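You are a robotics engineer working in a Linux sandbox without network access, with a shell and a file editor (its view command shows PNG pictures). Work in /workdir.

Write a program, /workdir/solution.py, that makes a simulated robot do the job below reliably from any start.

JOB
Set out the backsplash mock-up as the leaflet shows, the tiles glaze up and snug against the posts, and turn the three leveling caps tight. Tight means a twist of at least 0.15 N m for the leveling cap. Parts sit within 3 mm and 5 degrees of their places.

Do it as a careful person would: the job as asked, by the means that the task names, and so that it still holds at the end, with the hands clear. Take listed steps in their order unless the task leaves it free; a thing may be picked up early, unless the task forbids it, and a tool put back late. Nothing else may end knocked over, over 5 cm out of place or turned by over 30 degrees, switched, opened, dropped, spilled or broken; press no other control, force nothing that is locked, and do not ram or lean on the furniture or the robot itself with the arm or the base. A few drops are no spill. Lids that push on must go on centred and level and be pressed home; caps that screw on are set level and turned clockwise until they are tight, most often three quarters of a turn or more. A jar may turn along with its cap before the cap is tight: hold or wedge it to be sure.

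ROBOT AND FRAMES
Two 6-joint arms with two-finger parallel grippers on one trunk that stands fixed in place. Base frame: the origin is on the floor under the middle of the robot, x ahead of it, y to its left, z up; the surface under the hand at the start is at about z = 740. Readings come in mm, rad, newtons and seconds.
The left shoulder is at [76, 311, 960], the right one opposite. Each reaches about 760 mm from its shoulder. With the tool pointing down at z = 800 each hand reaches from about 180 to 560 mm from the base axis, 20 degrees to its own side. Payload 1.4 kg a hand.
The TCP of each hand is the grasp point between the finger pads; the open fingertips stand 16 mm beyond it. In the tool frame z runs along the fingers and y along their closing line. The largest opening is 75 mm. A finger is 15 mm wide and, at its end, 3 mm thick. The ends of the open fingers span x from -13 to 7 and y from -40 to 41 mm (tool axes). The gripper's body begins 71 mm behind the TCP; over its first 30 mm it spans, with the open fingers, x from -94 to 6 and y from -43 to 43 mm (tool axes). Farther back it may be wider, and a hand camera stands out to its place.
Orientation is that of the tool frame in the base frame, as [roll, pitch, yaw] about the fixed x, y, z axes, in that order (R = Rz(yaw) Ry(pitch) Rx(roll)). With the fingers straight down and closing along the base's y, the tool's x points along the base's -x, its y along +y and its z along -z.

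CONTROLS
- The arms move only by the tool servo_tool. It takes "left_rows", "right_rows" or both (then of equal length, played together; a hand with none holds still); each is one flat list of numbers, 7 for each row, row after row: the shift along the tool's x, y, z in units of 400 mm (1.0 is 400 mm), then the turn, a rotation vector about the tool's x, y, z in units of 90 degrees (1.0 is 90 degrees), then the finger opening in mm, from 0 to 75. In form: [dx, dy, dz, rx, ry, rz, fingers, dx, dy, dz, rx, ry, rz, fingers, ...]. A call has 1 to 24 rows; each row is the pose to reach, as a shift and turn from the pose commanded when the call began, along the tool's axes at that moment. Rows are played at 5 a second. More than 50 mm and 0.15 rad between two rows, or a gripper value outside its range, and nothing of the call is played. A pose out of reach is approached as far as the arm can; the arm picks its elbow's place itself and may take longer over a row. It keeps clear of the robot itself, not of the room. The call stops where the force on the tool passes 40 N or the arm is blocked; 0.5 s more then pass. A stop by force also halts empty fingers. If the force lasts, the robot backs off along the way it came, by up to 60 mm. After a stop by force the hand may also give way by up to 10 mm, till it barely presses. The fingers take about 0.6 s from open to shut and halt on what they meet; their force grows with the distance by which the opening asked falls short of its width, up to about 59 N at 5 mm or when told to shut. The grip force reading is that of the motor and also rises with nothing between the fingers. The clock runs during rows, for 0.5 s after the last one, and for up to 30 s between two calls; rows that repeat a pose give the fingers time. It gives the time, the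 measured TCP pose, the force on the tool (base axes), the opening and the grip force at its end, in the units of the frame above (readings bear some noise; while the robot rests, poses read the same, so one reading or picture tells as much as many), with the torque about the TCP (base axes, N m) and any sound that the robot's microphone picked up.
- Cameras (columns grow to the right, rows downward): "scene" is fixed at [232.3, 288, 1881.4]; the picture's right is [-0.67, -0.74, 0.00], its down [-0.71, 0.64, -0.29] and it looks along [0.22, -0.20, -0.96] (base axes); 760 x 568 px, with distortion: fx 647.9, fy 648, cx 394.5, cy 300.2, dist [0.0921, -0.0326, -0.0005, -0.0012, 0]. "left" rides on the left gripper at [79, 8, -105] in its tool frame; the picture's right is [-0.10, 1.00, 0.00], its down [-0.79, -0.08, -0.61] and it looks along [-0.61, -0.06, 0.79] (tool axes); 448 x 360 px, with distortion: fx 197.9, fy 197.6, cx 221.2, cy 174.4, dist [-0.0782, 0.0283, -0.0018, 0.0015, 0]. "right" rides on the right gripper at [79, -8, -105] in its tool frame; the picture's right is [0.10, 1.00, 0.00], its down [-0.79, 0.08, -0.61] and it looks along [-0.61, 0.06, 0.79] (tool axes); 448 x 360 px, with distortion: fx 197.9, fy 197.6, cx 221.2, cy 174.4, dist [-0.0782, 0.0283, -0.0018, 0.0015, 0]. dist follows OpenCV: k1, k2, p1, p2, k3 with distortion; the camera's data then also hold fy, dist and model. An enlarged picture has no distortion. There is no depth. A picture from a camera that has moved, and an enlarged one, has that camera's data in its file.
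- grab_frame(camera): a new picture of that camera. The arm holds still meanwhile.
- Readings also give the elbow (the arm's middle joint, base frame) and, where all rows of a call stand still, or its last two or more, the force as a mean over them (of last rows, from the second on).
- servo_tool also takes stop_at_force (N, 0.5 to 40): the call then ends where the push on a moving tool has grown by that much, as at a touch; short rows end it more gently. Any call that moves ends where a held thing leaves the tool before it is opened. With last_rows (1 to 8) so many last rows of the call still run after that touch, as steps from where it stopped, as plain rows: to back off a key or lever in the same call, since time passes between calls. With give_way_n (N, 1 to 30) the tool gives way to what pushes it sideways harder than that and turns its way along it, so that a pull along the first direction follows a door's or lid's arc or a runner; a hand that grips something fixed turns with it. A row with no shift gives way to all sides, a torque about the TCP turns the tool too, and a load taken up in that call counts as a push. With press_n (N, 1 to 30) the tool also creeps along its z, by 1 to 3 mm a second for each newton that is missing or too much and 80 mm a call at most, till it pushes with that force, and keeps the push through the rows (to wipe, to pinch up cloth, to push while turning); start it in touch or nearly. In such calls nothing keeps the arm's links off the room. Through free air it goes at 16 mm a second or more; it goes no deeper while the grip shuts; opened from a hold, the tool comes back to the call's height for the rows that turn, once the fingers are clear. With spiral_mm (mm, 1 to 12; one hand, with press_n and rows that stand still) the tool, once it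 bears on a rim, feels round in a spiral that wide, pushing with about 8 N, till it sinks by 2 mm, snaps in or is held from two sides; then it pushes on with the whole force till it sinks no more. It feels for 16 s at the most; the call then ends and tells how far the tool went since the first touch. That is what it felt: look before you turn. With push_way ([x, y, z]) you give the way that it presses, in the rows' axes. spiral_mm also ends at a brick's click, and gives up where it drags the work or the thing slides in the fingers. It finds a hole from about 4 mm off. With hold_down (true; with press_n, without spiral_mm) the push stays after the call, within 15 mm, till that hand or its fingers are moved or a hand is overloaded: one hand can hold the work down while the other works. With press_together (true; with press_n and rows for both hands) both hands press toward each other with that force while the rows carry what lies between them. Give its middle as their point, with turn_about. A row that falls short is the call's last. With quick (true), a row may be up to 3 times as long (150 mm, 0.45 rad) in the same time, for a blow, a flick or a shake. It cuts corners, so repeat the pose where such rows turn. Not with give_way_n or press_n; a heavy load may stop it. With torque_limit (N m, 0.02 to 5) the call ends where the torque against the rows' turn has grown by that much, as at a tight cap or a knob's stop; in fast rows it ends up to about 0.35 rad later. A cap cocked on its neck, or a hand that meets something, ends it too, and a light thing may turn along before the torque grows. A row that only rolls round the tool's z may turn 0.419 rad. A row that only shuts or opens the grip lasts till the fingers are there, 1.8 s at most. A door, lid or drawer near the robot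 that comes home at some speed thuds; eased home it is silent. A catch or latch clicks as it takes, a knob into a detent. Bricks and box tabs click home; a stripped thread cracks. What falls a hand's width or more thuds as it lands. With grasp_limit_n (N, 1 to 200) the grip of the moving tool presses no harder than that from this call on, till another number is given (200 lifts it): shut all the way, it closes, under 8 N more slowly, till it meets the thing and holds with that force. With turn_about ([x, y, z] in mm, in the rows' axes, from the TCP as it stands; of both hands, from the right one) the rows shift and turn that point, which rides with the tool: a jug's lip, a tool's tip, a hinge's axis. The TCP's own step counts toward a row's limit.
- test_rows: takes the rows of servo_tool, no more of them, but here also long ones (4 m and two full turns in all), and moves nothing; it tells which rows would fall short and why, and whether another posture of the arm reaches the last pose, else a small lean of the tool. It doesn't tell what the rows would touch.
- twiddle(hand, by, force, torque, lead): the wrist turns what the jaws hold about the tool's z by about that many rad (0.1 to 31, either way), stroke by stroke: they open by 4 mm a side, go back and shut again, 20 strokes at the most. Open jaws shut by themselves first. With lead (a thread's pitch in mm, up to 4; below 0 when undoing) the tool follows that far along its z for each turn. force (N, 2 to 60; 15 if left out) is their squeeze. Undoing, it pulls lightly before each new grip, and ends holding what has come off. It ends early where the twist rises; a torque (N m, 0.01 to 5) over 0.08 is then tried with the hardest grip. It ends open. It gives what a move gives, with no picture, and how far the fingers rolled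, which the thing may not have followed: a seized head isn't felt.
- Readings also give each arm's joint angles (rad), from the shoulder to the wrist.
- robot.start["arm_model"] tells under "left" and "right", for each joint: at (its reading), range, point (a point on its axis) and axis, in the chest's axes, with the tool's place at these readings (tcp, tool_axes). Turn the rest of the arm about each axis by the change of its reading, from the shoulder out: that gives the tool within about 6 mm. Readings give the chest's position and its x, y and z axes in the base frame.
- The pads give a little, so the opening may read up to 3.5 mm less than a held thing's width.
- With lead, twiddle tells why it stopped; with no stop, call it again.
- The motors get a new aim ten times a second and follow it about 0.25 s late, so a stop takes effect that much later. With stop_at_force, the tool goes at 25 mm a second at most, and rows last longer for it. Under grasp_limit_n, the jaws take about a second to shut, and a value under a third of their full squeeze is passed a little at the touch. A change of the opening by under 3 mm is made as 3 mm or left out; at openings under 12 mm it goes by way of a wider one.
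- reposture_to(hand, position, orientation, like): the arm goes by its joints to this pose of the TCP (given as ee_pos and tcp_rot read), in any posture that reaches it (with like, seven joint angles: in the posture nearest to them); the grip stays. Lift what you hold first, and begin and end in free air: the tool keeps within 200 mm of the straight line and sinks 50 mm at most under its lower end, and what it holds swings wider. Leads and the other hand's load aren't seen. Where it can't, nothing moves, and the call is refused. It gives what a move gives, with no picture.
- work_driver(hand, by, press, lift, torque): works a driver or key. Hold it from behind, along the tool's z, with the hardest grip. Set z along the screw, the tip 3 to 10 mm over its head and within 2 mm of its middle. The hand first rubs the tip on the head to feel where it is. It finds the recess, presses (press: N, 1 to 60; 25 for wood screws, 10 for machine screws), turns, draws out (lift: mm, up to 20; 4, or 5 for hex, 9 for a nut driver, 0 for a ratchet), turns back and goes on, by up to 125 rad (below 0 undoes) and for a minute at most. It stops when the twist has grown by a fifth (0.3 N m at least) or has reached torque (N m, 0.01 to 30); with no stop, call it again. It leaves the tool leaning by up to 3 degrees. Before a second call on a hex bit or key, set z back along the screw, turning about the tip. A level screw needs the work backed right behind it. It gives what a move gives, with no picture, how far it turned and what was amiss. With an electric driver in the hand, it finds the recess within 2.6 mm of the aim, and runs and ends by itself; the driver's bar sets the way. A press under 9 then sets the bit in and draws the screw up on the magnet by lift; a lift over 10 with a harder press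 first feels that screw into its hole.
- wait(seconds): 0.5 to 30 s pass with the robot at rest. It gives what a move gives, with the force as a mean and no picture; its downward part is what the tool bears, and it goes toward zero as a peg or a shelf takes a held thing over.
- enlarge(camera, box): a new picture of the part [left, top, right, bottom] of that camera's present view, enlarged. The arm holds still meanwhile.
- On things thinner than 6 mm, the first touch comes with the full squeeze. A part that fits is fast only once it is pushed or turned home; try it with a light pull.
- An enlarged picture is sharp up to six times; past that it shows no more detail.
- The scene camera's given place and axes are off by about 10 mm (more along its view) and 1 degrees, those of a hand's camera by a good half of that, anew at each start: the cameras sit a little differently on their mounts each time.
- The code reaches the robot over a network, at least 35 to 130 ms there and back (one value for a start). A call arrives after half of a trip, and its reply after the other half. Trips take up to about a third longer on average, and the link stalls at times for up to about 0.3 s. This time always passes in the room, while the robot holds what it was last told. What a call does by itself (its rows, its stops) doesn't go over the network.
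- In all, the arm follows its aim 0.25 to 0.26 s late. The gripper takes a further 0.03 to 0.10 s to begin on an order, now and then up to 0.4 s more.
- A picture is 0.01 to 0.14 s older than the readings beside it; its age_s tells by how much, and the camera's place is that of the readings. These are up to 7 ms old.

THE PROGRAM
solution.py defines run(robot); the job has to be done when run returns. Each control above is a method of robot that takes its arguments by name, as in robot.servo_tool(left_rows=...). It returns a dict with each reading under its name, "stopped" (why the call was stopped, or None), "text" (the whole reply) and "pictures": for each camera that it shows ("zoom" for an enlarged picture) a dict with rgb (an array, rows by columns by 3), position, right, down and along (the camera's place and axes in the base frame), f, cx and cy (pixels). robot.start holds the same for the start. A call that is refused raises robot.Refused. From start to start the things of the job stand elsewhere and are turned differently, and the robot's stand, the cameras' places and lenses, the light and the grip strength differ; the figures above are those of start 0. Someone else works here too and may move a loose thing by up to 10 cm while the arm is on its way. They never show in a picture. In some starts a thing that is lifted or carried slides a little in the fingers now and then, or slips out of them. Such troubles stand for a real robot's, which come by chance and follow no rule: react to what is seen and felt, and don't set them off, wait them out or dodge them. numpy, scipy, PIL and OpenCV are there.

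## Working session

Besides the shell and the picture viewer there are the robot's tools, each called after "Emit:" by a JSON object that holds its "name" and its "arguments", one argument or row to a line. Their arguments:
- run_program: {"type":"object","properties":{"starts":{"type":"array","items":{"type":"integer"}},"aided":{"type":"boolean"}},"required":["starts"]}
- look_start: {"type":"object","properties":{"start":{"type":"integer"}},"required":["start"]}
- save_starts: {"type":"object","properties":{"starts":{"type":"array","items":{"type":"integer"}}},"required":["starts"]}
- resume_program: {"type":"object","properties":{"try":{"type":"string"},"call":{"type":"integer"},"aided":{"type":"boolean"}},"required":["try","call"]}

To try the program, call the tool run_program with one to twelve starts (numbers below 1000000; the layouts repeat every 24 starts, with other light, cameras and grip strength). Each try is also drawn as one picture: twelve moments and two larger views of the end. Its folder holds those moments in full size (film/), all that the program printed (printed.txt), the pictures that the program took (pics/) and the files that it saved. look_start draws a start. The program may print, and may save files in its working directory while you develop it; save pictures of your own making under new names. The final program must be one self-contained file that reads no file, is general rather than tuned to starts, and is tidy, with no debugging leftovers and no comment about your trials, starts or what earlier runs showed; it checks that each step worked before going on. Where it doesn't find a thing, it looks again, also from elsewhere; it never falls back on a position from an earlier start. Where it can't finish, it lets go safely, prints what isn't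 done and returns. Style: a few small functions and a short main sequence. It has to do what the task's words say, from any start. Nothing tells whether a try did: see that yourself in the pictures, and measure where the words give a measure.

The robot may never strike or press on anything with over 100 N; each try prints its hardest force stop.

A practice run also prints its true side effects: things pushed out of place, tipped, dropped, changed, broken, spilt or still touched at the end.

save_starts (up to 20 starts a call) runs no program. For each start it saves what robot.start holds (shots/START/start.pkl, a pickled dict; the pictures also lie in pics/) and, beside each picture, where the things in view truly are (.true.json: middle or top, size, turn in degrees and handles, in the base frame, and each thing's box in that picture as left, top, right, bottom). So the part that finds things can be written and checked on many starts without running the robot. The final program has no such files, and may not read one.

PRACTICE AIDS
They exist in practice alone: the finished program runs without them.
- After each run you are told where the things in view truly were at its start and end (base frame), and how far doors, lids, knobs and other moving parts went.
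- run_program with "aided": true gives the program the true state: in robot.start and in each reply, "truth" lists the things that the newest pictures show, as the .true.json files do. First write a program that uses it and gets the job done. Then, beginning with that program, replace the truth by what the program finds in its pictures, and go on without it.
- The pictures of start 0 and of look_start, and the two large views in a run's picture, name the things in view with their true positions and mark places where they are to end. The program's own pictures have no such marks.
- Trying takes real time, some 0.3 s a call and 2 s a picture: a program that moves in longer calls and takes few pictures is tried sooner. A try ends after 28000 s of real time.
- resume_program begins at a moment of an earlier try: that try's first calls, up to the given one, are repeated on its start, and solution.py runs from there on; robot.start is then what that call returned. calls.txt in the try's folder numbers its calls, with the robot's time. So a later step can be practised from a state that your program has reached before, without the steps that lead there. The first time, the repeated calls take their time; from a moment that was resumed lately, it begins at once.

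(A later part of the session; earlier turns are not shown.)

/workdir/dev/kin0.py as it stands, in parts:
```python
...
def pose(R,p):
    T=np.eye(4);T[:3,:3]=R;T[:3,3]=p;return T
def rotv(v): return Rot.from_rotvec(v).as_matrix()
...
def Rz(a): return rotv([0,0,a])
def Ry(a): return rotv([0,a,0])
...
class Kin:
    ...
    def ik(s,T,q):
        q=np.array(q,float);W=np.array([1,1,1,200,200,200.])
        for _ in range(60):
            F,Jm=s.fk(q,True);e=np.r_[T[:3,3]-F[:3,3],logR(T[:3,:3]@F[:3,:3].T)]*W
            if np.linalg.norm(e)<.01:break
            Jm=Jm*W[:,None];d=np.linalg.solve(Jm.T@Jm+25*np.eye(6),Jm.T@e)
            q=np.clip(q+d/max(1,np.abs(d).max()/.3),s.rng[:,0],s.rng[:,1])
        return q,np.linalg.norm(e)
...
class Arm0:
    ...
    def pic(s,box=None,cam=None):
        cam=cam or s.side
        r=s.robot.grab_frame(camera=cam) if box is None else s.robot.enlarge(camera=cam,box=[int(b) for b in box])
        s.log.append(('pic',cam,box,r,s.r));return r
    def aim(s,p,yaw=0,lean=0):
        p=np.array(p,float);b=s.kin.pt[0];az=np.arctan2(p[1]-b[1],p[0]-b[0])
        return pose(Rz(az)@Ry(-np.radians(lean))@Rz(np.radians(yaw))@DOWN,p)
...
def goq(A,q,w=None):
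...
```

View /tmp/a.png

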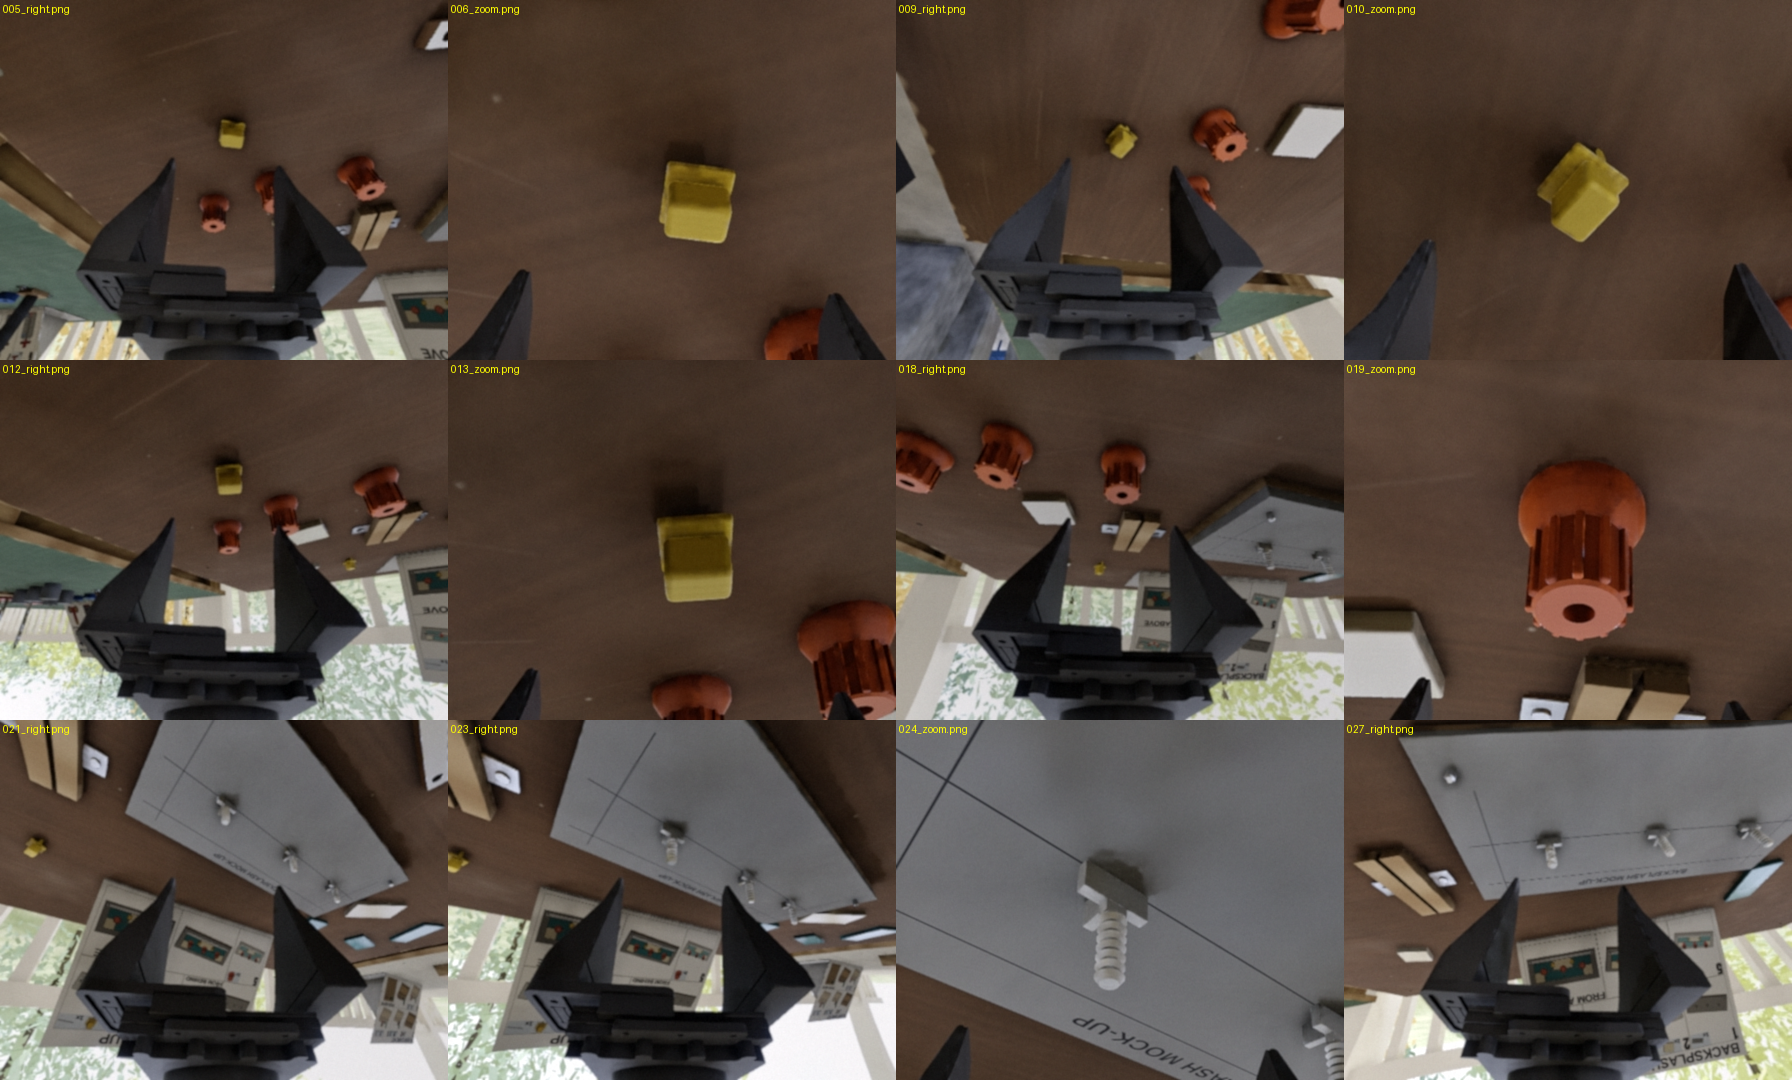

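```bash
cd /workdir; ls runs/005_start*/pics | tr '\n' ' '; cat > dev/util.py <<'EOF'
import pickle,numpy as np,cv2,glob
from PIL import Image,ImageDraw
np.set_printoptions(precision=3,suppress=True,linewidth=170)
def mont(ims,out,cols=3,scale=1,labels=None):
    ims=[Image.fromarray(np.ascontiguousarray(i)) if isinstance(i,np.ndarray) else Image.open(i).convert('RGB') for i in ims]
    w=int(max(i.size[0] for i in ims)*scale);h=int(max(i.size[1] for i in ims)*scale)
    M=Image.new('RGB',(w*cols,h*((len(ims)+cols-1)//cols)))
    for i,im in enumerate(ims):
        im=im.resize((int(im.size[0]*scale),int(im.size[1]*scale)),Image.LANCZOS);ImageDraw.Draw(im).text((3,3),str(labels[i] if labels else i),fill=(255,255,0));M.paste(im,(w*(i%cols),h*(i//cols)))
    M.save(out)
def pics(run):
    s,log=pickle.load(open(run+'/log.pkl','rb'))
    return [list(l[3]['pictures'].values())[0] for l in log if l[0]=='pic']
EOF
cd dev; python3 -c "
from util import *
P=[pics(f'../runs/005_start{s}') for s in (0,3,10)]
mont([p[k]['rgb'] for k in (0,2,4) for p in P],'/tmp/a.png',3,.8)
for p in P: print({k:v for k,v in p[0].items() if k!='rgb'},p[0]['rgb'].shape)"
```

```text
runs/005_start0/pics: 000_left.json 000_left.png 000_right.json 000_right.png 000_scene.json 000_scene.png 003_zoom.json 003_zoom.png 004_zoom.json 004_zoom.png 005_zoom.json 005_zoom.png 006_zoom.json 006_zoom.png 008_zoom.json 008_zoom.png  runs/005_start10/pics: 000_left.json 000_left.png 000_right.json 000_right.png 000_scene.json 000_scene.png 004_zoom.json 004_zoom.png 005_zoom.json 005_zoom.png 006_zoom.json 006_zoom.png 007_zoom.json 007_zoom.png 008_zoom.json 008_zoom.png  runs/005_start3/pics: 000_left.json 000_left.png 000_right.json 000_right.png 000_scene.json 000_scene.png 003_zoom.json 003_zoom.png 004_zoom.json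 004_zoom.png 005_zoom.json 005_zoom.png 006_zoom.json 006_zoom.png 008_zoom.json 008_zoom.png {'position': array([ 232.3,  288. , 1881.4]), 'right': array([-0.667, -0.745,  0.   ]), 'down': array([-0.712,  0.638, -0.292]), 'along': array([ 0.218, -0.195, -0.956]), 'f': 659.1, 'cx': 392.9, 'cy': 299.7, 'age_s': 0.024} (568, 760, 3)
{'position': array([ -85.6, -747.9, 1458. ]), 'right': array([ 0.699, -0.716,  0.   ]), 'down': array([-0.463, -0.452, -0.763]), 'along': array([ 0.546,  0.533, -0.647]), 'f': 652.7, 'cx': 392.9, 'cy': 299.7, 'age_s': 0.093} (568, 760, 3)
{'position': array([ 453.7,  694.7, 1719.2]), 'right': array([-0.999, -0.053,  0.   ]), 'down': array([-0.046,  0.854, -0.519]), 'along': array([ 0.028, -0.518, -0.855]), 'f': 495.0, 'cx': 392.5, 'cy': 299.4, 'age_s': 0.074} (568, 760, 3)
```

View /tmp/a.png

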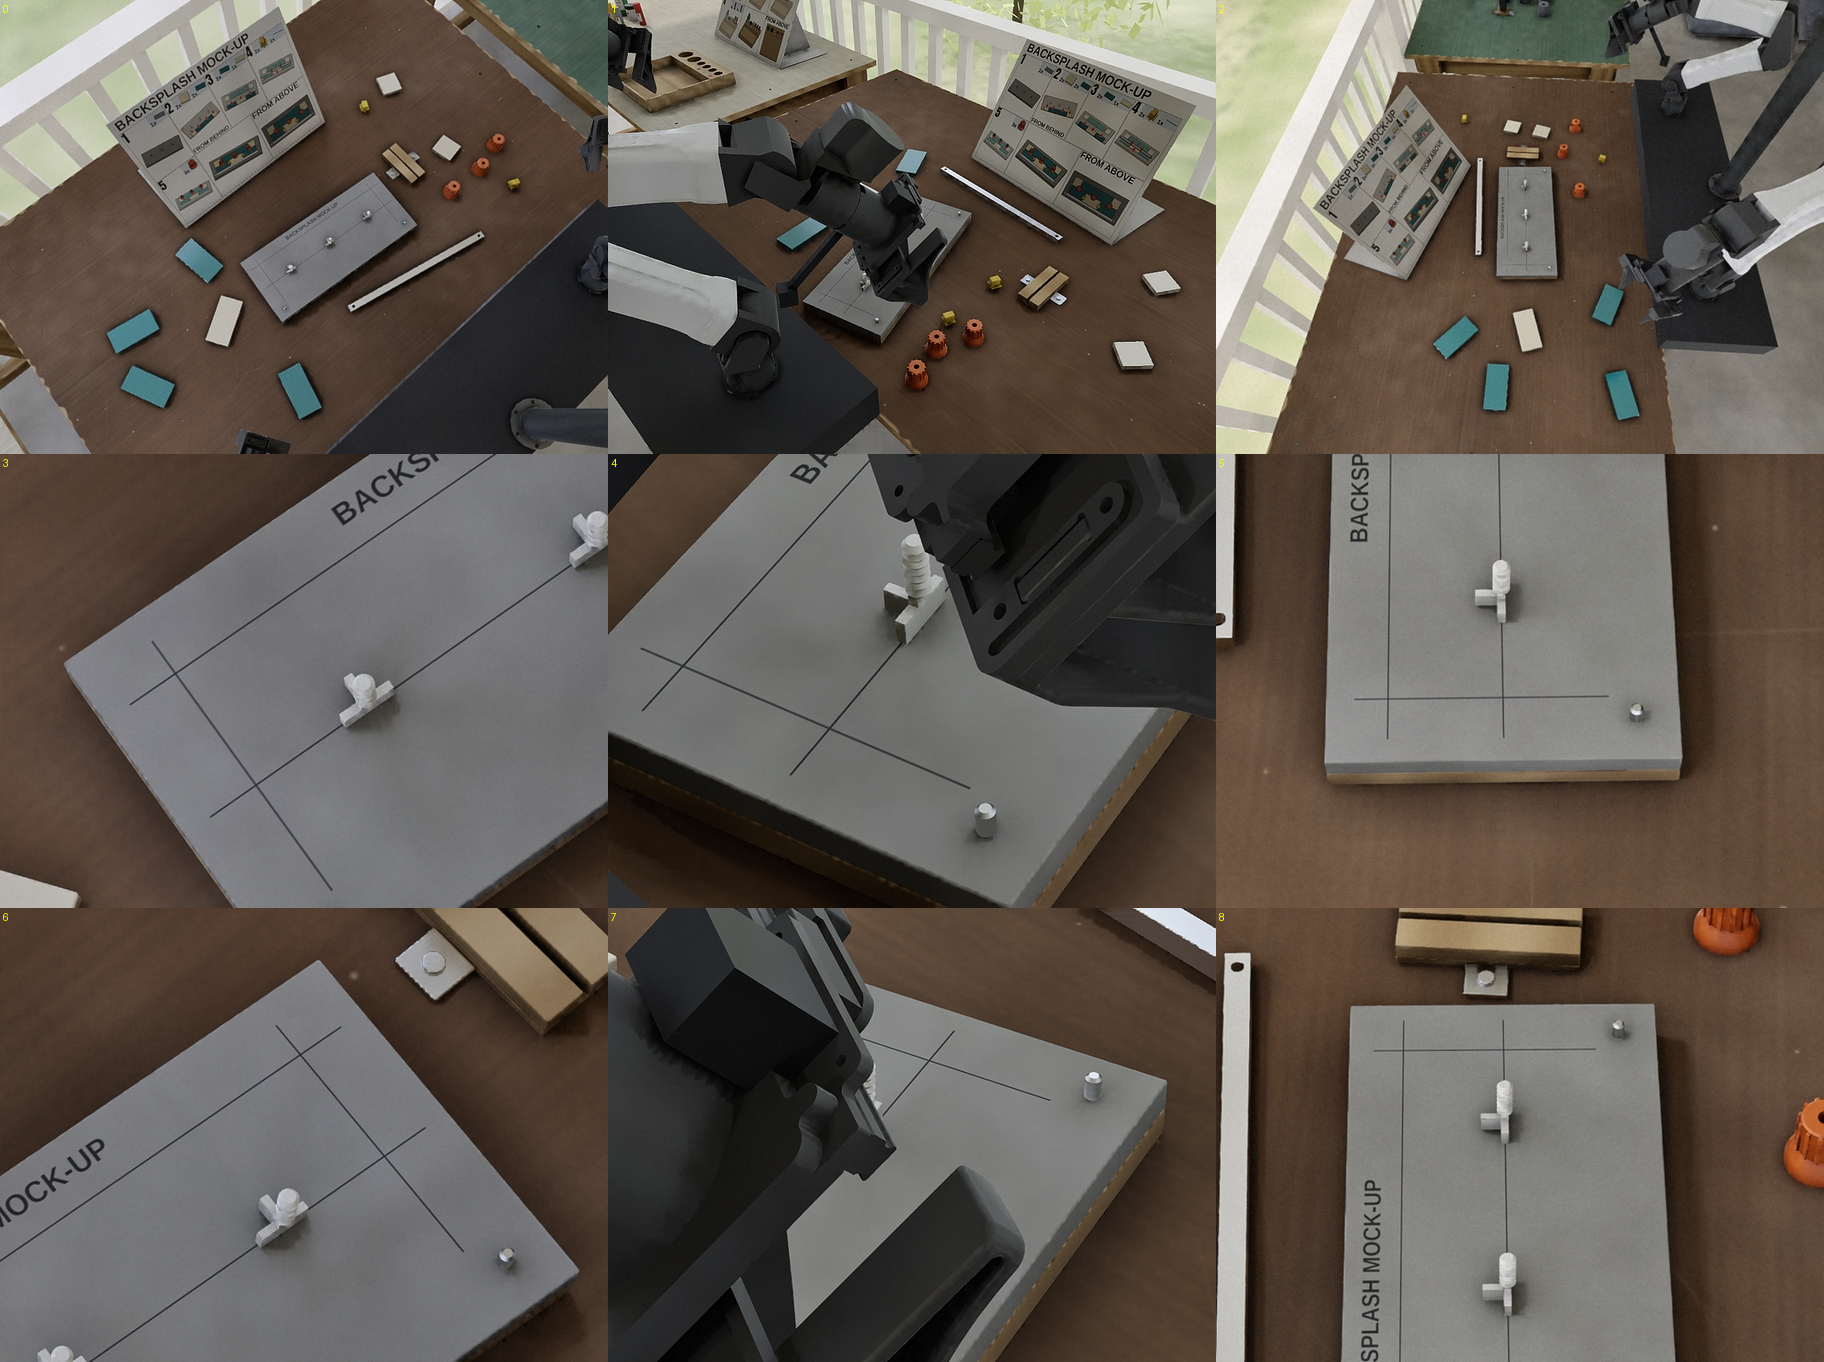

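```bash
cd /workdir/dev; cat > m1.py <<'EOF'
from util import *
exec(open('kin0.py').read())
from scipy.optimize import least_squares
from scipy.ndimage import map_coordinates,gaussian_filter1d
P=pics('../runs/005_start0')[1:]
def cam(c): return pose(np.array([c['right'],c['down'],c['along']]).T,c['position'])
def pr(c,T,X):
    x=(X@T[:3,:3].T+T[:3,3]);return np.array([c['cx'],c['cy']])+c['f']*x[:,:2]/x[:,2:]
c=P[0]
T=np.linalg.inv(cam(c))@pose(Rz(np.radians(-95)),[477,31,762])
cor=np.array([[-185,-80,0],[185,-80,0],[185,80,0],[-185,80,0.]])
print(pr(c,T,cor))
def upd(T,x): return T@pose(rotv(x[3:]/200),x[:3])
for rad in (40,15,5,3):
    obs=[]
    for c in P:
        g=c['rgb'].astype(float);g=g[...,2]
        for i in range(4):
            a,b=cor[i],cor[(i+1)%4];X=a+(b-a)*np.linspace(.03,.97,60)[:,None];u=pr(c,T,X);d=u[-1]-u[0];d/=np.linalg.norm(d);n=np.array([-d[1],d[0]])
            if n@(pr(c,T,np.zeros((1,3)))[0]-u[0])<0:n=-n
            s=np.arange(-rad,rad+.01,.25)
            for Xk,uk in zip(X,u):
                q=uk+s[:,None]*n
                if q.min()<2 or q[:,0].max()>757 or q[:,1].max()>565:continue
                v=gaussian_filter1d(map_coordinates(g,[q[:,1],q[:,0]],order=1),3,order=1);k=v.argmax()
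                obs.append((c,Xk,q[k],n))
    f=lambda x:np.array([(pr(c,upd(T,x),X[None])[0]-q)@n for c,X,q,n in obs])
    r=least_squares(f,np.zeros(6),loss='soft_l1');T=upd(T,r.x);print(np.median(np.abs(r.fun)))
print(cam(P[0])@T)
k=4;xs=np.arange(-200,200,1/k);ys=np.arange(100,-100,-1/k);X=np.stack(np.meshgrid(xs,ys,[0]),-1).reshape(-1,3)
out=np.zeros((len(ys),len(xs),3),np.uint8)
for c in P:
    u=pr(c,T,X).reshape(len(ys),len(xs),2).astype(np.float32);im=cv2.remap(c['rgb'],u[...,0],u[...,1],cv2.INTER_LINEAR);ok=(u[...,0]>1)&(u[...,0]<758)&(u[...,1]>1)&(u[...,1]<566);out[ok]=im[ok]
g=out.mean(2)
def dark(prof,ax):
    d=cv2.medianBlur(prof.astype(np.uint8)[None],21)[0].astype(float)-prof
    return [(round((ax[i-4:i+5]*d[i-4:i+5]).sum()/d[i-4:i+5].sum(),2),round(d[i])) for i in range(5,len(d)-5) if d[i]>12 and d[i]==d[i-4:i+5].max()]
for x0,x1 in((-145,-125),(-80,-70),(70,80),(125,145)): print('y',dark(g[:,(xs>x0)&(xs<x1)].mean(1),ys))
for y0,y1 in((15,40),(-40,-15)): print('x',dark(g[(ys>y0)&(ys<y1)].mean(0),xs))
for x in range(-200,200,20): out[-12:,int((x+200)*k)]=255;cv2.putText(out,str(x),(int((x+200)*k),785),0,.4,(255,255,0))
for y in range(-80,100,20): out[int((100-y)*k),:12]=255;cv2.putText(out,str(y),(14,int((100-y)*k)),0,.4,(255,255,0))
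Image.fromarray(out).save('/tmp/a.png')
# leaflet
im=np.array(Image.open('../runs/002_start0/pics/007_zoom.png').convert('RGB'))
H=cv2.getPerspectiveTransform(np.float32([[171,357],[499,112],[557,258],[242,495]]),np.float32([[60,80],[1540,80],[1540,720],[60,720]]))
o=cv2.warpPerspective(im,H,(1600,800),flags=cv2.INTER_CUBIC);o=np.clip(o*2.,0,255).astype(np.uint8)
for x in range(-200,200,20): o[-12:,int((x+200)*k)]=255;cv2.putText(o,str(x),(int((x+200)*k),785),0,.4,(255,0,0))
for y in range(-80,100,20): o[int((100-y)*k),:12]=255;cv2.putText(o,str(y),(14,int((100-y)*k)),0,.4,(255,0,0))
Image.fromarray(np.vstack([out,o])).save('/tmp/a.png')
EOF
python3 m1.py
```

```text
[[212.681 572.667]
 [693.141 218.394]
 [533.203  31.169]
 [ 59.295 363.539]]
5.1993363302069335
0.9018759677166337
0.538572574096262
0.4117592604515313
[[ -0.098   0.995   0.013 474.391]
 [ -0.993  -0.099   0.062  39.45 ]
 [  0.063  -0.007   0.998 750.371]
 [  0.      0.      0.      1.   ]]
y [(np.float64(40.86), 59), (np.float64(-12.08), 64)]
y [(np.float64(39.58), 67), (np.float64(-13.16), 64)]
y [(np.float64(36.34), 66), (np.float64(-15.88), 63)]
y [(np.float64(34.98), 66), (np.float64(-17.06), 65)]
x [(np.float64(-152.11), 58), (np.float64(154.95), 68)]
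x [(np.float64(-152.14), 57), (np.float64(155.01), 69)]
```

View /tmp/a.png

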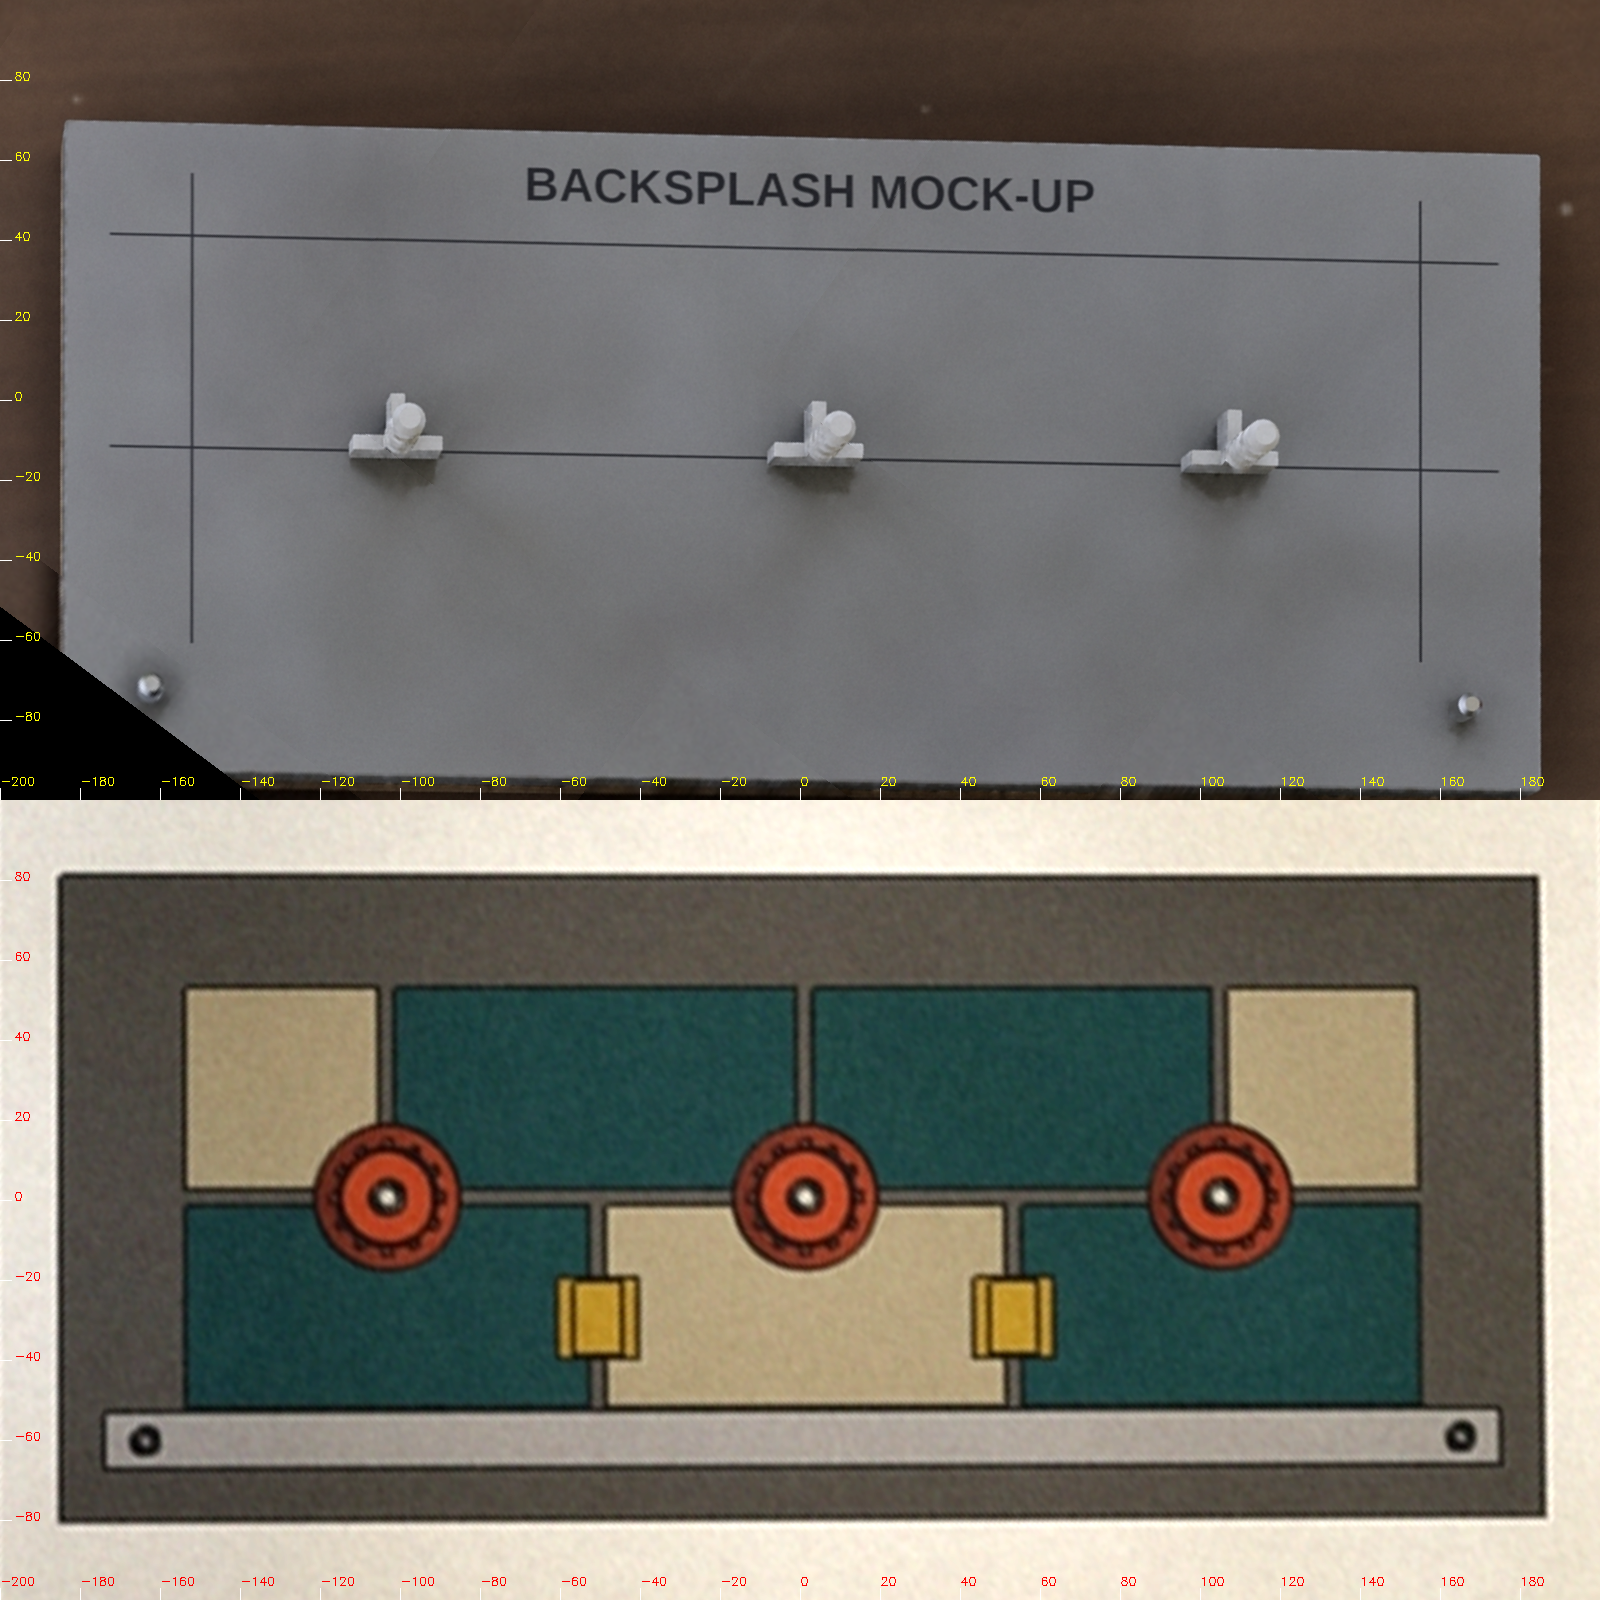

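```bash
cd /workdir/dev; python3 - <<'EOF'
s=open('m1.py').read()
s=s.replace("def upd(T,x)","""ref=pics('../runs/005_start0')[1]
import json
z=json.load(open('../runs/002_start0/pics/008_zoom.json'))
uv=np.float64([[211,549],[681,205],[529,23],[63,341]])
K=np.array([[z['f'],0,z['cx']],[0,z['f'],z['cy']],[0,0,1]])
_,rv,tv=cv2.solvePnP(cor,uv,K,None,Rot.from_matrix(T[:3,:3]).as_rotvec(),T[:3,3].copy(),True);T=pose(rotv(rv.ravel()),tv.ravel())
def upd(T,x)""").replace("(40,15,5,3)","(6,4,3)")
s=s[:s.index('# leaflet')]
open('m1.py','w').write(s)
EOF
python3 m1.py
```

```text
[[212.681 572.667]
 [693.141 218.394]
 [533.203  31.169]
 [ 59.295 363.539]]
0.2295431590551382
0.2275759594025615
0.24424801216684394
[[ -0.103   0.994   0.024 457.293]
 [ -0.995  -0.103  -0.003  41.648]
 [ -0.001  -0.024   1.    762.537]
 [  0.      0.      0.      1.   ]]
y [(np.float64(52.17), 67), (np.float64(-0.04), 70)]
y [(np.float64(52.21), 70), (np.float64(-0.02), 69)]
y [(np.float64(52.19), 70), (np.float64(0.07), 68)]
y [(np.float64(52.13), 67), (np.float64(0.02), 71)]
x [(np.float64(-152.75), 60), (np.float64(154.45), 70)]
x [(np.float64(-152.62), 56), (np.float64(154.41), 65)]
```

View /tmp/a.png

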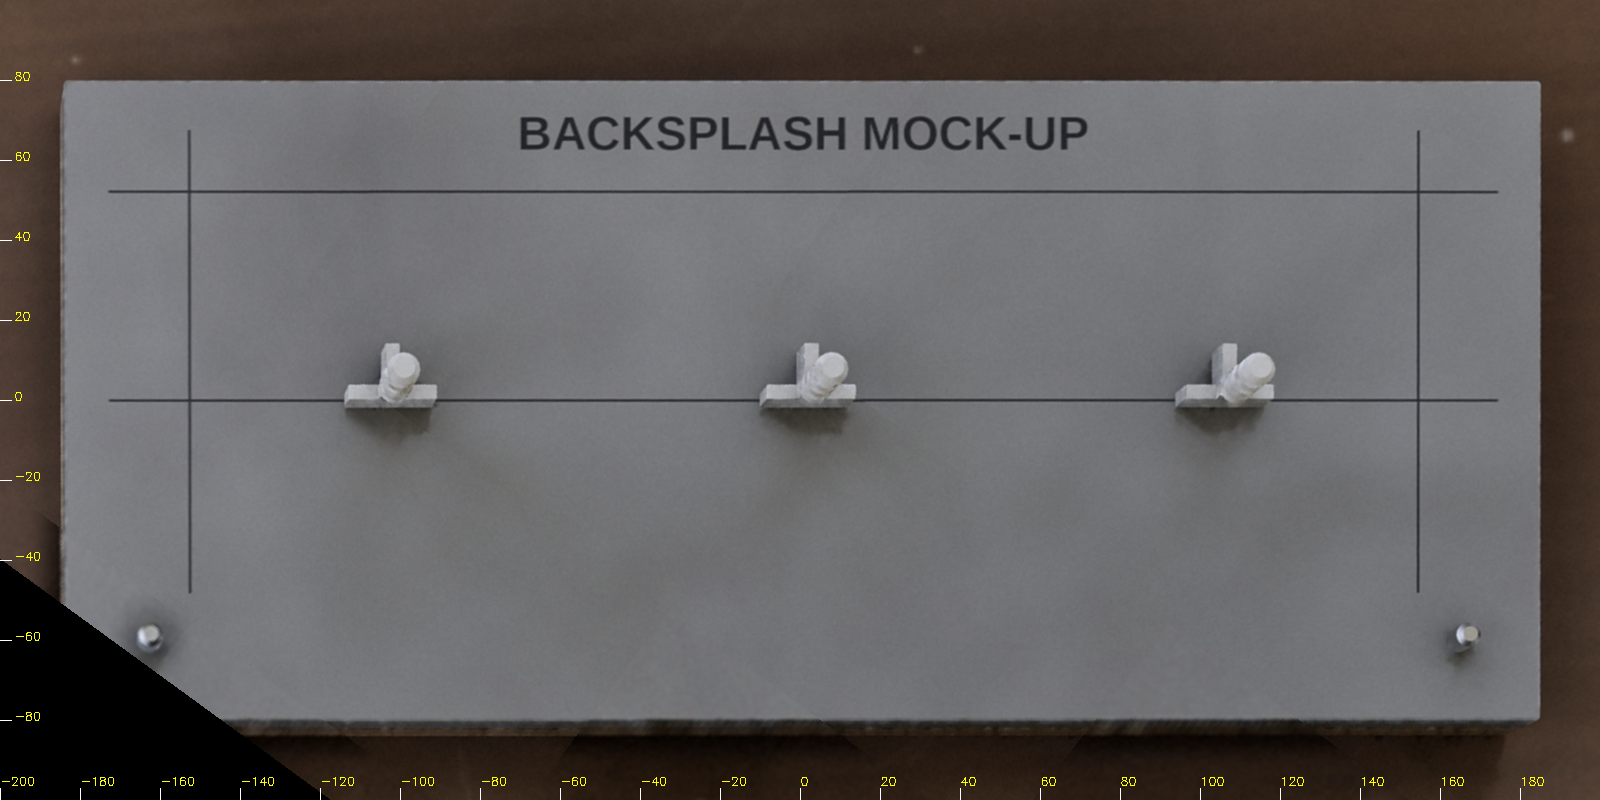

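```bash
cd /workdir/dev && cat > e3.py <<'EOF'
def run(robot):
    log=[]
    R=Arm0(robot,'right',log);L=Arm0(robot,'left',log)
    b=robot.start['truth'][0]
    B=np.array(b['centre'],float);B[2]=762;a=np.radians(b['yaw']);ex=np.array([np.cos(a),np.sin(a),0]);ey=np.cross([0,0,1],ex)
    rng=np.random.default_rng(1)
    park=np.array([-0.9,-0.2,1.8,1.3,1.57,0])
    for A in (R,L): goq(A,park)
    for A in (R,L):
        q=np.array([0,0.5,1.5,1,1.57,0]);n=0;last=None
        goq(A,A.kin.ik(A.aim([400,-100 if A is R else 100,930],lean=20),q)[0])
        while n<36:
            p=B+ex*rng.uniform(-170,170)+ey*rng.uniform(-110,50)+[0,0,rng.uniform(75,170)]
            T=A.aim(p,rng.uniform(-100,100),rng.uniform(-5,35));T[:3,:3]=T[:3,:3]@Ry(rng.uniform(-.3,.3))
            qq,e=A.kin.ik(T,q)
            cam=T@[79,0,-105,1];body=T@[-94,0,-71,1]
            d=T[:3,:3]@[-.61,0,.79];hit=cam[:3]+d*(762-cam[2])/d[2]-B
            if e>.1 or qq[2]<.3 or (qq<A.kin.rng[:,0]+.1).any() or (qq>A.kin.rng[:,1]-.1).any() or min(cam[2],body[2])<860 or abs(hit@ex)>170 or abs(hit@ey)>70 or d[2]>-.5:continue
            goq(A,qq);A.pic([0,0,448,360]);n+=1
        # small steps per joint
        q0=A.kin.ik(A.aim([430,-100 if A is R else 100,850],lean=20),q)[0];goq(A,q0)
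        if A is R:
            for k in list(range(1,9))+list(range(7,-9,-1))+list(range(-7,1)):
                goq(A,q0+np.radians(.3)*k*np.array([.5,1,-1,1,1,1]))
                if k in(8,-8):
                    A.pic([0,0,448,360])
                    for s in (1,5):
                        A.r=robot.wait(seconds=s);log.append(('wait',A.side,A.cmd,A.w,A.r))
                elif k%2==0: A.pic([0,0,448,360])
        goq(A,A.kin.ik(A.aim([400,-100 if A is R else 100,930],lean=20),q)[0])
        goq(A,park)
    pickle.dump((robot.start,log),open('log.pkl','wb'))
EOF
cat kin0.py e3.py > ../solution.py
```

```text
(no output)
```

Emit:
{"name": "run_program", "arguments": {
  "starts": [0,25],
  "aided": true
}}

```text
start 0: the program ran to its end; ended at 287 s after 206 calls; force stops 0; side effects: none; picture: runs/006_start0/film.png
truly, at the start (base frame, mm): tile mock-up board middle [477.0, 31.0, 769.0], turned -95.0 degrees; cream half tile middle [697.0, -362.0, 745.0], turned -111.0 degrees; teal subway tile middle [284.0, 285.0, 745.0], turned -13.0 degrees; teal subway tile middle [610.0, 473.0, 745.0], turned -100.0 degrees; cream half tile middle [477.0, -342.0, 745.0], turned -80.0 degrees; teal subway tile middle [642.0, 271.0, 745.0], turned 9.0 degrees; cream subway tile middle [499.0, 312.0, 745.0], turned -57.0 degrees; teal subway tile middle [496.0, 516.0, 745.0], turned -154.0 degrees; joint spacer middle [687.0, -270.0, 752.0], turned -119.0 degrees; joint spacer middle [308.0, -391.0, 752.0], turned 157.0 degrees; edge trim middle [307.0, -77.0, 745.0], turned -102.0 degrees; leveling cap middle [391.0, -272.0, 757.0], turned 101.0 degrees; leveling cap middle [388.0, -363.0, 757.0], turned 162.0 degrees; leveling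 cap middle [407.0, -437.0, 757.0], turned -70.0 degrees
truly, at the end (base frame, mm): tile mock-up board middle [477.0, 31.0, 769.0], turned -95.0 degrees; cream half tile middle [697.0, -362.0, 745.0], turned -111.0 degrees; teal subway tile middle [284.0, 285.0, 745.0], turned -13.0 degrees; teal subway tile middle [610.0, 473.0, 745.0], turned -100.0 degrees; cream half tile middle [477.0, -342.0, 745.0], turned -80.0 degrees; teal subway tile middle [642.0, 271.0, 745.0], turned 9.0 degrees; cream subway tile middle [499.0, 312.0, 745.0], turned -57.0 degrees; teal subway tile middle [496.0, 516.0, 745.0], turned -154.0 degrees; joint spacer middle [687.0, -270.0, 752.0], turned -119.0 degrees; joint spacer middle [308.0, -391.0, 752.0], turned 157.0 degrees; edge trim middle [307.0, -77.0, 745.0], turned -102.0 degrees; leveling cap middle [391.0, -272.0, 757.0], turned 101.0 degrees; leveling cap middle [388.0, -363.0, 757.0], turned 162.0 degrees; leveling cap middle [407.0, -437.0, 757.0], turned -70.0 degrees
1.583  1.869 -1.118  0.644 -0.531] [407.9, -91.1, 911.5] None
left q [0.538 0.435 1.851 0.466 1.501 1.221] dq [-0.019  0.592 -0.455  0.589 -0.579 -0.74 ] [401.4, 33.3, 856.6] None
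left q [0.305 0.95  0.984 1.327 1.363 1.281] dq [ 0.343 -0.859  0.635 -0.253  0.602 -0.296] [461.1, 93.3, 860.6] None
left q [0.724 0.869 1.015 1.001 1.498 0.583] dq [-0.058  0.704  0.552 -0.079 -0.221  0.489] [406.9, -55.4, 864.5] None
left q [ 0.677  0.636  1.4    0.846  1.529 -0.141] dq [ 0.277  0.98  -0.656  0.735 -0.384  0.461] [400.4, 19.8, 867.8] None
left q [ 0.489  0.896  1.054  1.342  1.757 -0.647] dq [ 0.411 -1.666  1.88  -0.812 -0.562  0.349] [440.7, 156.6, 868.9] None
left q [ 0.704  0.212  1.878  0.679  1.72  -1.04 ] dq [ 0.167  0.594 -0.265  0.309  0.478  0.824] [390.7, 100.5, 921.7] None
left q [ 0.757  1.005  0.853  1.071  1.554 -1.541] dq [ 0.027 -0.046 -0.376 -0.146  0.708  0.541] [486.1, -44.3, 856.8] None
left q [0.529 0.779 1.231 0.956 1.237 1.489] dq [ 0.313  0.33   1.079 -0.481  0.655 -0.298] [427.5, -27.5, 875.1] None
left q [0.445 0.351 1.979 0.433 1.55  1.518] dq [ 0.396  0.193  0.208  0.159 -0.388 -0.071] [410.8, 76.0, 856.9] None
left q [ 0.674  0.928  0.97   1.143  1.476 -1.214] dq [-0.127 -0.695  0.211 -0.107  0.467  0.466] [461.8, 14.7, 857.2] None
left q [0.348 0.607 1.523 0.882 1.519 1.392] dq [ 0.287  1.196 -0.361  0.477 -0.316 -0.248] [446.2, 101.8, 854.3] None
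left q [ 0.305  0.882  1.11   1.133  1.584 -0.039] dq [ 0.5   -0.454  0.266 -0.383 -0.252  0.653] [472.9, 169.0, 843.5] None
left q [ 0.77   0.647  1.378  1.009  1.663 -1.025] dq [-0.397  0.823  0.171  0.013 -0.459  0.352] [403.2, 42.4, 872.6] None
left q [0.561 0.39  2.066 0.223 1.389 1.489] dq [ 0.432  0.976 -0.47   0.523  0.7   -0.396] [376.0, 13.6, 839.4] None
left q [0.62  0.506 1.474 0.865 1.572 1.472] dq [-0.22  -0.589  0.842 -0.758 -0.147  0.184] [411.5, -3.0, 918.1] None
left q [ 0.765  0.575  1.472  0.785  1.629 -0.63 ] dq [-0.128 -0.466  0.33   0.352 -0.346  0.52 ] [405.3, 17.3, 885.5] None
left q [ 0.73   1.179  0.411  1.294  1.597 -1.532] dq [ 0.193 -1.956  1.812 -1.033  0.28   0.3  ] [516.8, -44.8, 895.0] None
left q [ 0.495  0.507  1.711  0.574  1.571 -0.   ] dq [ 0.204  0.731 -0.234  0.61   0.588 -0.564] [428.6, 101.6, 846.0] None
left q [ 0.532  0.326  1.641  0.825  1.571 -0.   ] dq [-0.552  0.115  1.184 -0.707  0.187 -0.277] [399.9, 105.7, 923.3] None
left q [-0.9  -0.2   1.8   1.3   1.57  0.  ] dq [-0.057  0.286 -0.458 -0.286  0.057 -0.172] [203.3, 481.8, 1028.9] None

start 25: the program ran to its end; ended at 289 s after 206 calls; force stops 0; side effects: none; picture: runs/006_start25/film.png
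truly, at the start (base frame, mm): tile mock-up board middle [466.0, -37.0, 769.0], turned -90.0 degrees; cream half tile middle [480.0, -395.0, 745.0], turned 163.0 degrees; teal subway tile middle [424.0, 251.0, 745.0], turned -87.0 degrees; teal subway tile middle [662.0, 444.0, 745.0], turned 8.0 degrees; cream half tile middle [572.0, -392.0, 745.0], turned -43.0 degrees; teal subway tile middle [653.0, 205.0, 745.0], turned 101.0 degrees; cream subway tile middle [551.0, 254.0, 745.0], turned -107.0 degrees; teal subway tile middle [343.0, 394.0, 745.0], turned -95.0 degrees; joint spacer middle [689.0, -437.0, 752.0], turned 56.0 degrees; joint spacer middle [613.0, -72.0, 752.0], turned -68.0 degrees; edge trim middle [322.0, 56.0, 745.0], turned -78.0 degrees; leveling cap middle [267.0, -281.0, 757.0], turned 11.0 degrees; leveling cap middle [395.0, -372.0, 757.0], turned -43.0 degrees; leveling cap middle [349.0, -484.0, 757.0], turned -122.0 degrees
truly, at the end (base frame, mm): tile mock-up board middle [466.0, -37.0, 769.0], turned -90.0 degrees; cream half tile middle [480.0, -395.0, 745.0], turned 163.0 degrees; teal subway tile middle [424.0, 251.0, 745.0], turned -87.0 degrees; teal subway tile middle [662.0, 444.0, 745.0], turned 8.0 degrees; cream half tile middle [572.0, -392.0, 745.0], turned -43.0 degrees; cream subway tile middle [551.0, 254.0, 745.0], turned -107.0 degrees; teal subway tile middle [343.0, 394.0, 745.0], turned -95.0 degrees; joint spacer middle [689.0, -437.0, 752.0], turned 56.0 degrees; joint spacer middle [613.0, -72.0, 752.0], turned -68.0 degrees; edge trim middle [322.0, 56.0, 745.0], turned -78.0 degrees; leveling cap middle [395.0, -372.0, 757.0], turned -43.0 degrees; leveling cap middle [349.0, -484.0, 757.0],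 turned -122.0 degrees
1.242 1.153 1.564 0.038] dq [ 0.191 -0.339 -0.084  0.118 -0.415  0.385] [414.4, 103.1, 878.6] None
left q [0.584 0.745 1.357 1.078 1.683 1.337] dq [-0.191 -0.548 -0.165  0.216 -0.212 -0.304] [399.5, 48.1, 843.2] None
left q [0.43  0.326 1.812 0.775 1.468 0.236] dq [ 0.272  0.782 -0.357  0.305  0.303  0.401] [371.2, 126.1, 883.8] None
left q [0.509 0.802 1.088 1.159 1.531 1.631] dq [-0.311 -0.592  0.064 -0.11  -0.201 -0.221] [461.1, 20.2, 890.9] None
left q [0.776 0.968 0.957 0.919 1.591 0.065] dq [-0.185 -0.879  0.337  0.573 -0.319  0.462] [427.8, -59.3, 843.7] None
left q [0.557 0.948 0.834 1.346 1.64  1.014] dq [-0.007  0.564  0.38  -0.33  -0.334 -0.685] [440.6, 31.9, 872.1] None
left q [0.759 0.646 1.537 0.61  1.674 0.345] dq [-0.182  1.273 -0.957  0.548 -0.307  0.5  ] [394.0, -13.4, 833.1] None
left q [ 0.804  0.847  0.94   1.296  1.663 -0.611] dq [-0.188 -0.32  -0.054  0.033  0.092  0.39 ] [401.1, 6.3, 905.1] None
left q [0.712 0.6   1.56  0.487 1.274 1.351] dq [ 0.405  1.192 -0.672  0.699  0.671 -0.214] [380.0, -97.1, 884.6] None
left q [ 0.844  0.266  1.969  0.34   1.683 -1.043] dq [-0.21   1.032 -0.7    0.353 -0.251  0.587] [387.1, 18.1, 896.2] None
left q [0.688 0.576 1.629 0.545 1.506 1.232] dq [ 0.068 -0.914  0.551 -0.124  0.256 -0.564] [392.0, -39.8, 864.1] None
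left q [ 0.81   0.828  1.071  0.983  1.529 -0.141] dq [-0.224 -0.635  0.462 -0.37  -0.215  0.438] [395.2, -51.4, 876.3] None
left q [ 0.664  0.951  0.952  1.389  1.757 -0.65 ] dq [ 0.346 -0.978  0.646 -0.466 -0.471  0.221] [421.5, 84.8, 868.9] None
left q [0.652 1.025 0.783 1.154 1.24  1.507] dq [ 0.062 -0.316 -0.438  0.879  0.594 -0.646] [425.6, -98.2, 887.2] None
left q [0.611 0.456 1.823 0.484 1.553 1.527] dq [-0.61   0.971 -0.076 -0.033 -0.807 -0.9  ] [399.7, 7.7, 853.2] None
left q [0.509 0.691 1.382 0.938 1.519 1.398] dq [-0.279 -1.109  1.882 -1.445  0.329 -0.005] [432.2, 36.7, 861.0] None
left q [ 0.473  0.9    1.076  1.149  1.584 -0.039] dq [ 0.12  -0.701  0.251 -0.062 -0.25   0.358] [449.0, 103.1, 845.8] None
left q [0.715 0.54  1.829 0.306 1.398 1.508] dq [-0.318  0.849 -0.427  0.742  0.177 -0.604] [369.2, -58.9, 839.7] None
left q [0.496 0.506 1.711 0.575 1.571 0.   ] dq [ 0.086  1.015  0.961 -1.038 -0.214 -0.004] [425.8, 100.0, 839.6] None
left q [0.532 0.325 1.641 0.826 1.571 0.   ] dq [-0.384  0.267  1.262 -1.05  -0.214 -0.119] [399.4, 103.1, 923.3] None
left q [-0.9  -0.2   1.8   1.3   1.57  0.  ] dq [ 0.057  0.057 -0.344 -0.458  0.229  0.   ] [204.2, 482.2, 1029.3] None
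```

```bash
ls /workdir/runs
```

```text
002_start0
004_start0
005_start0
005_start10
005_start3
006_start0
006_start25
```

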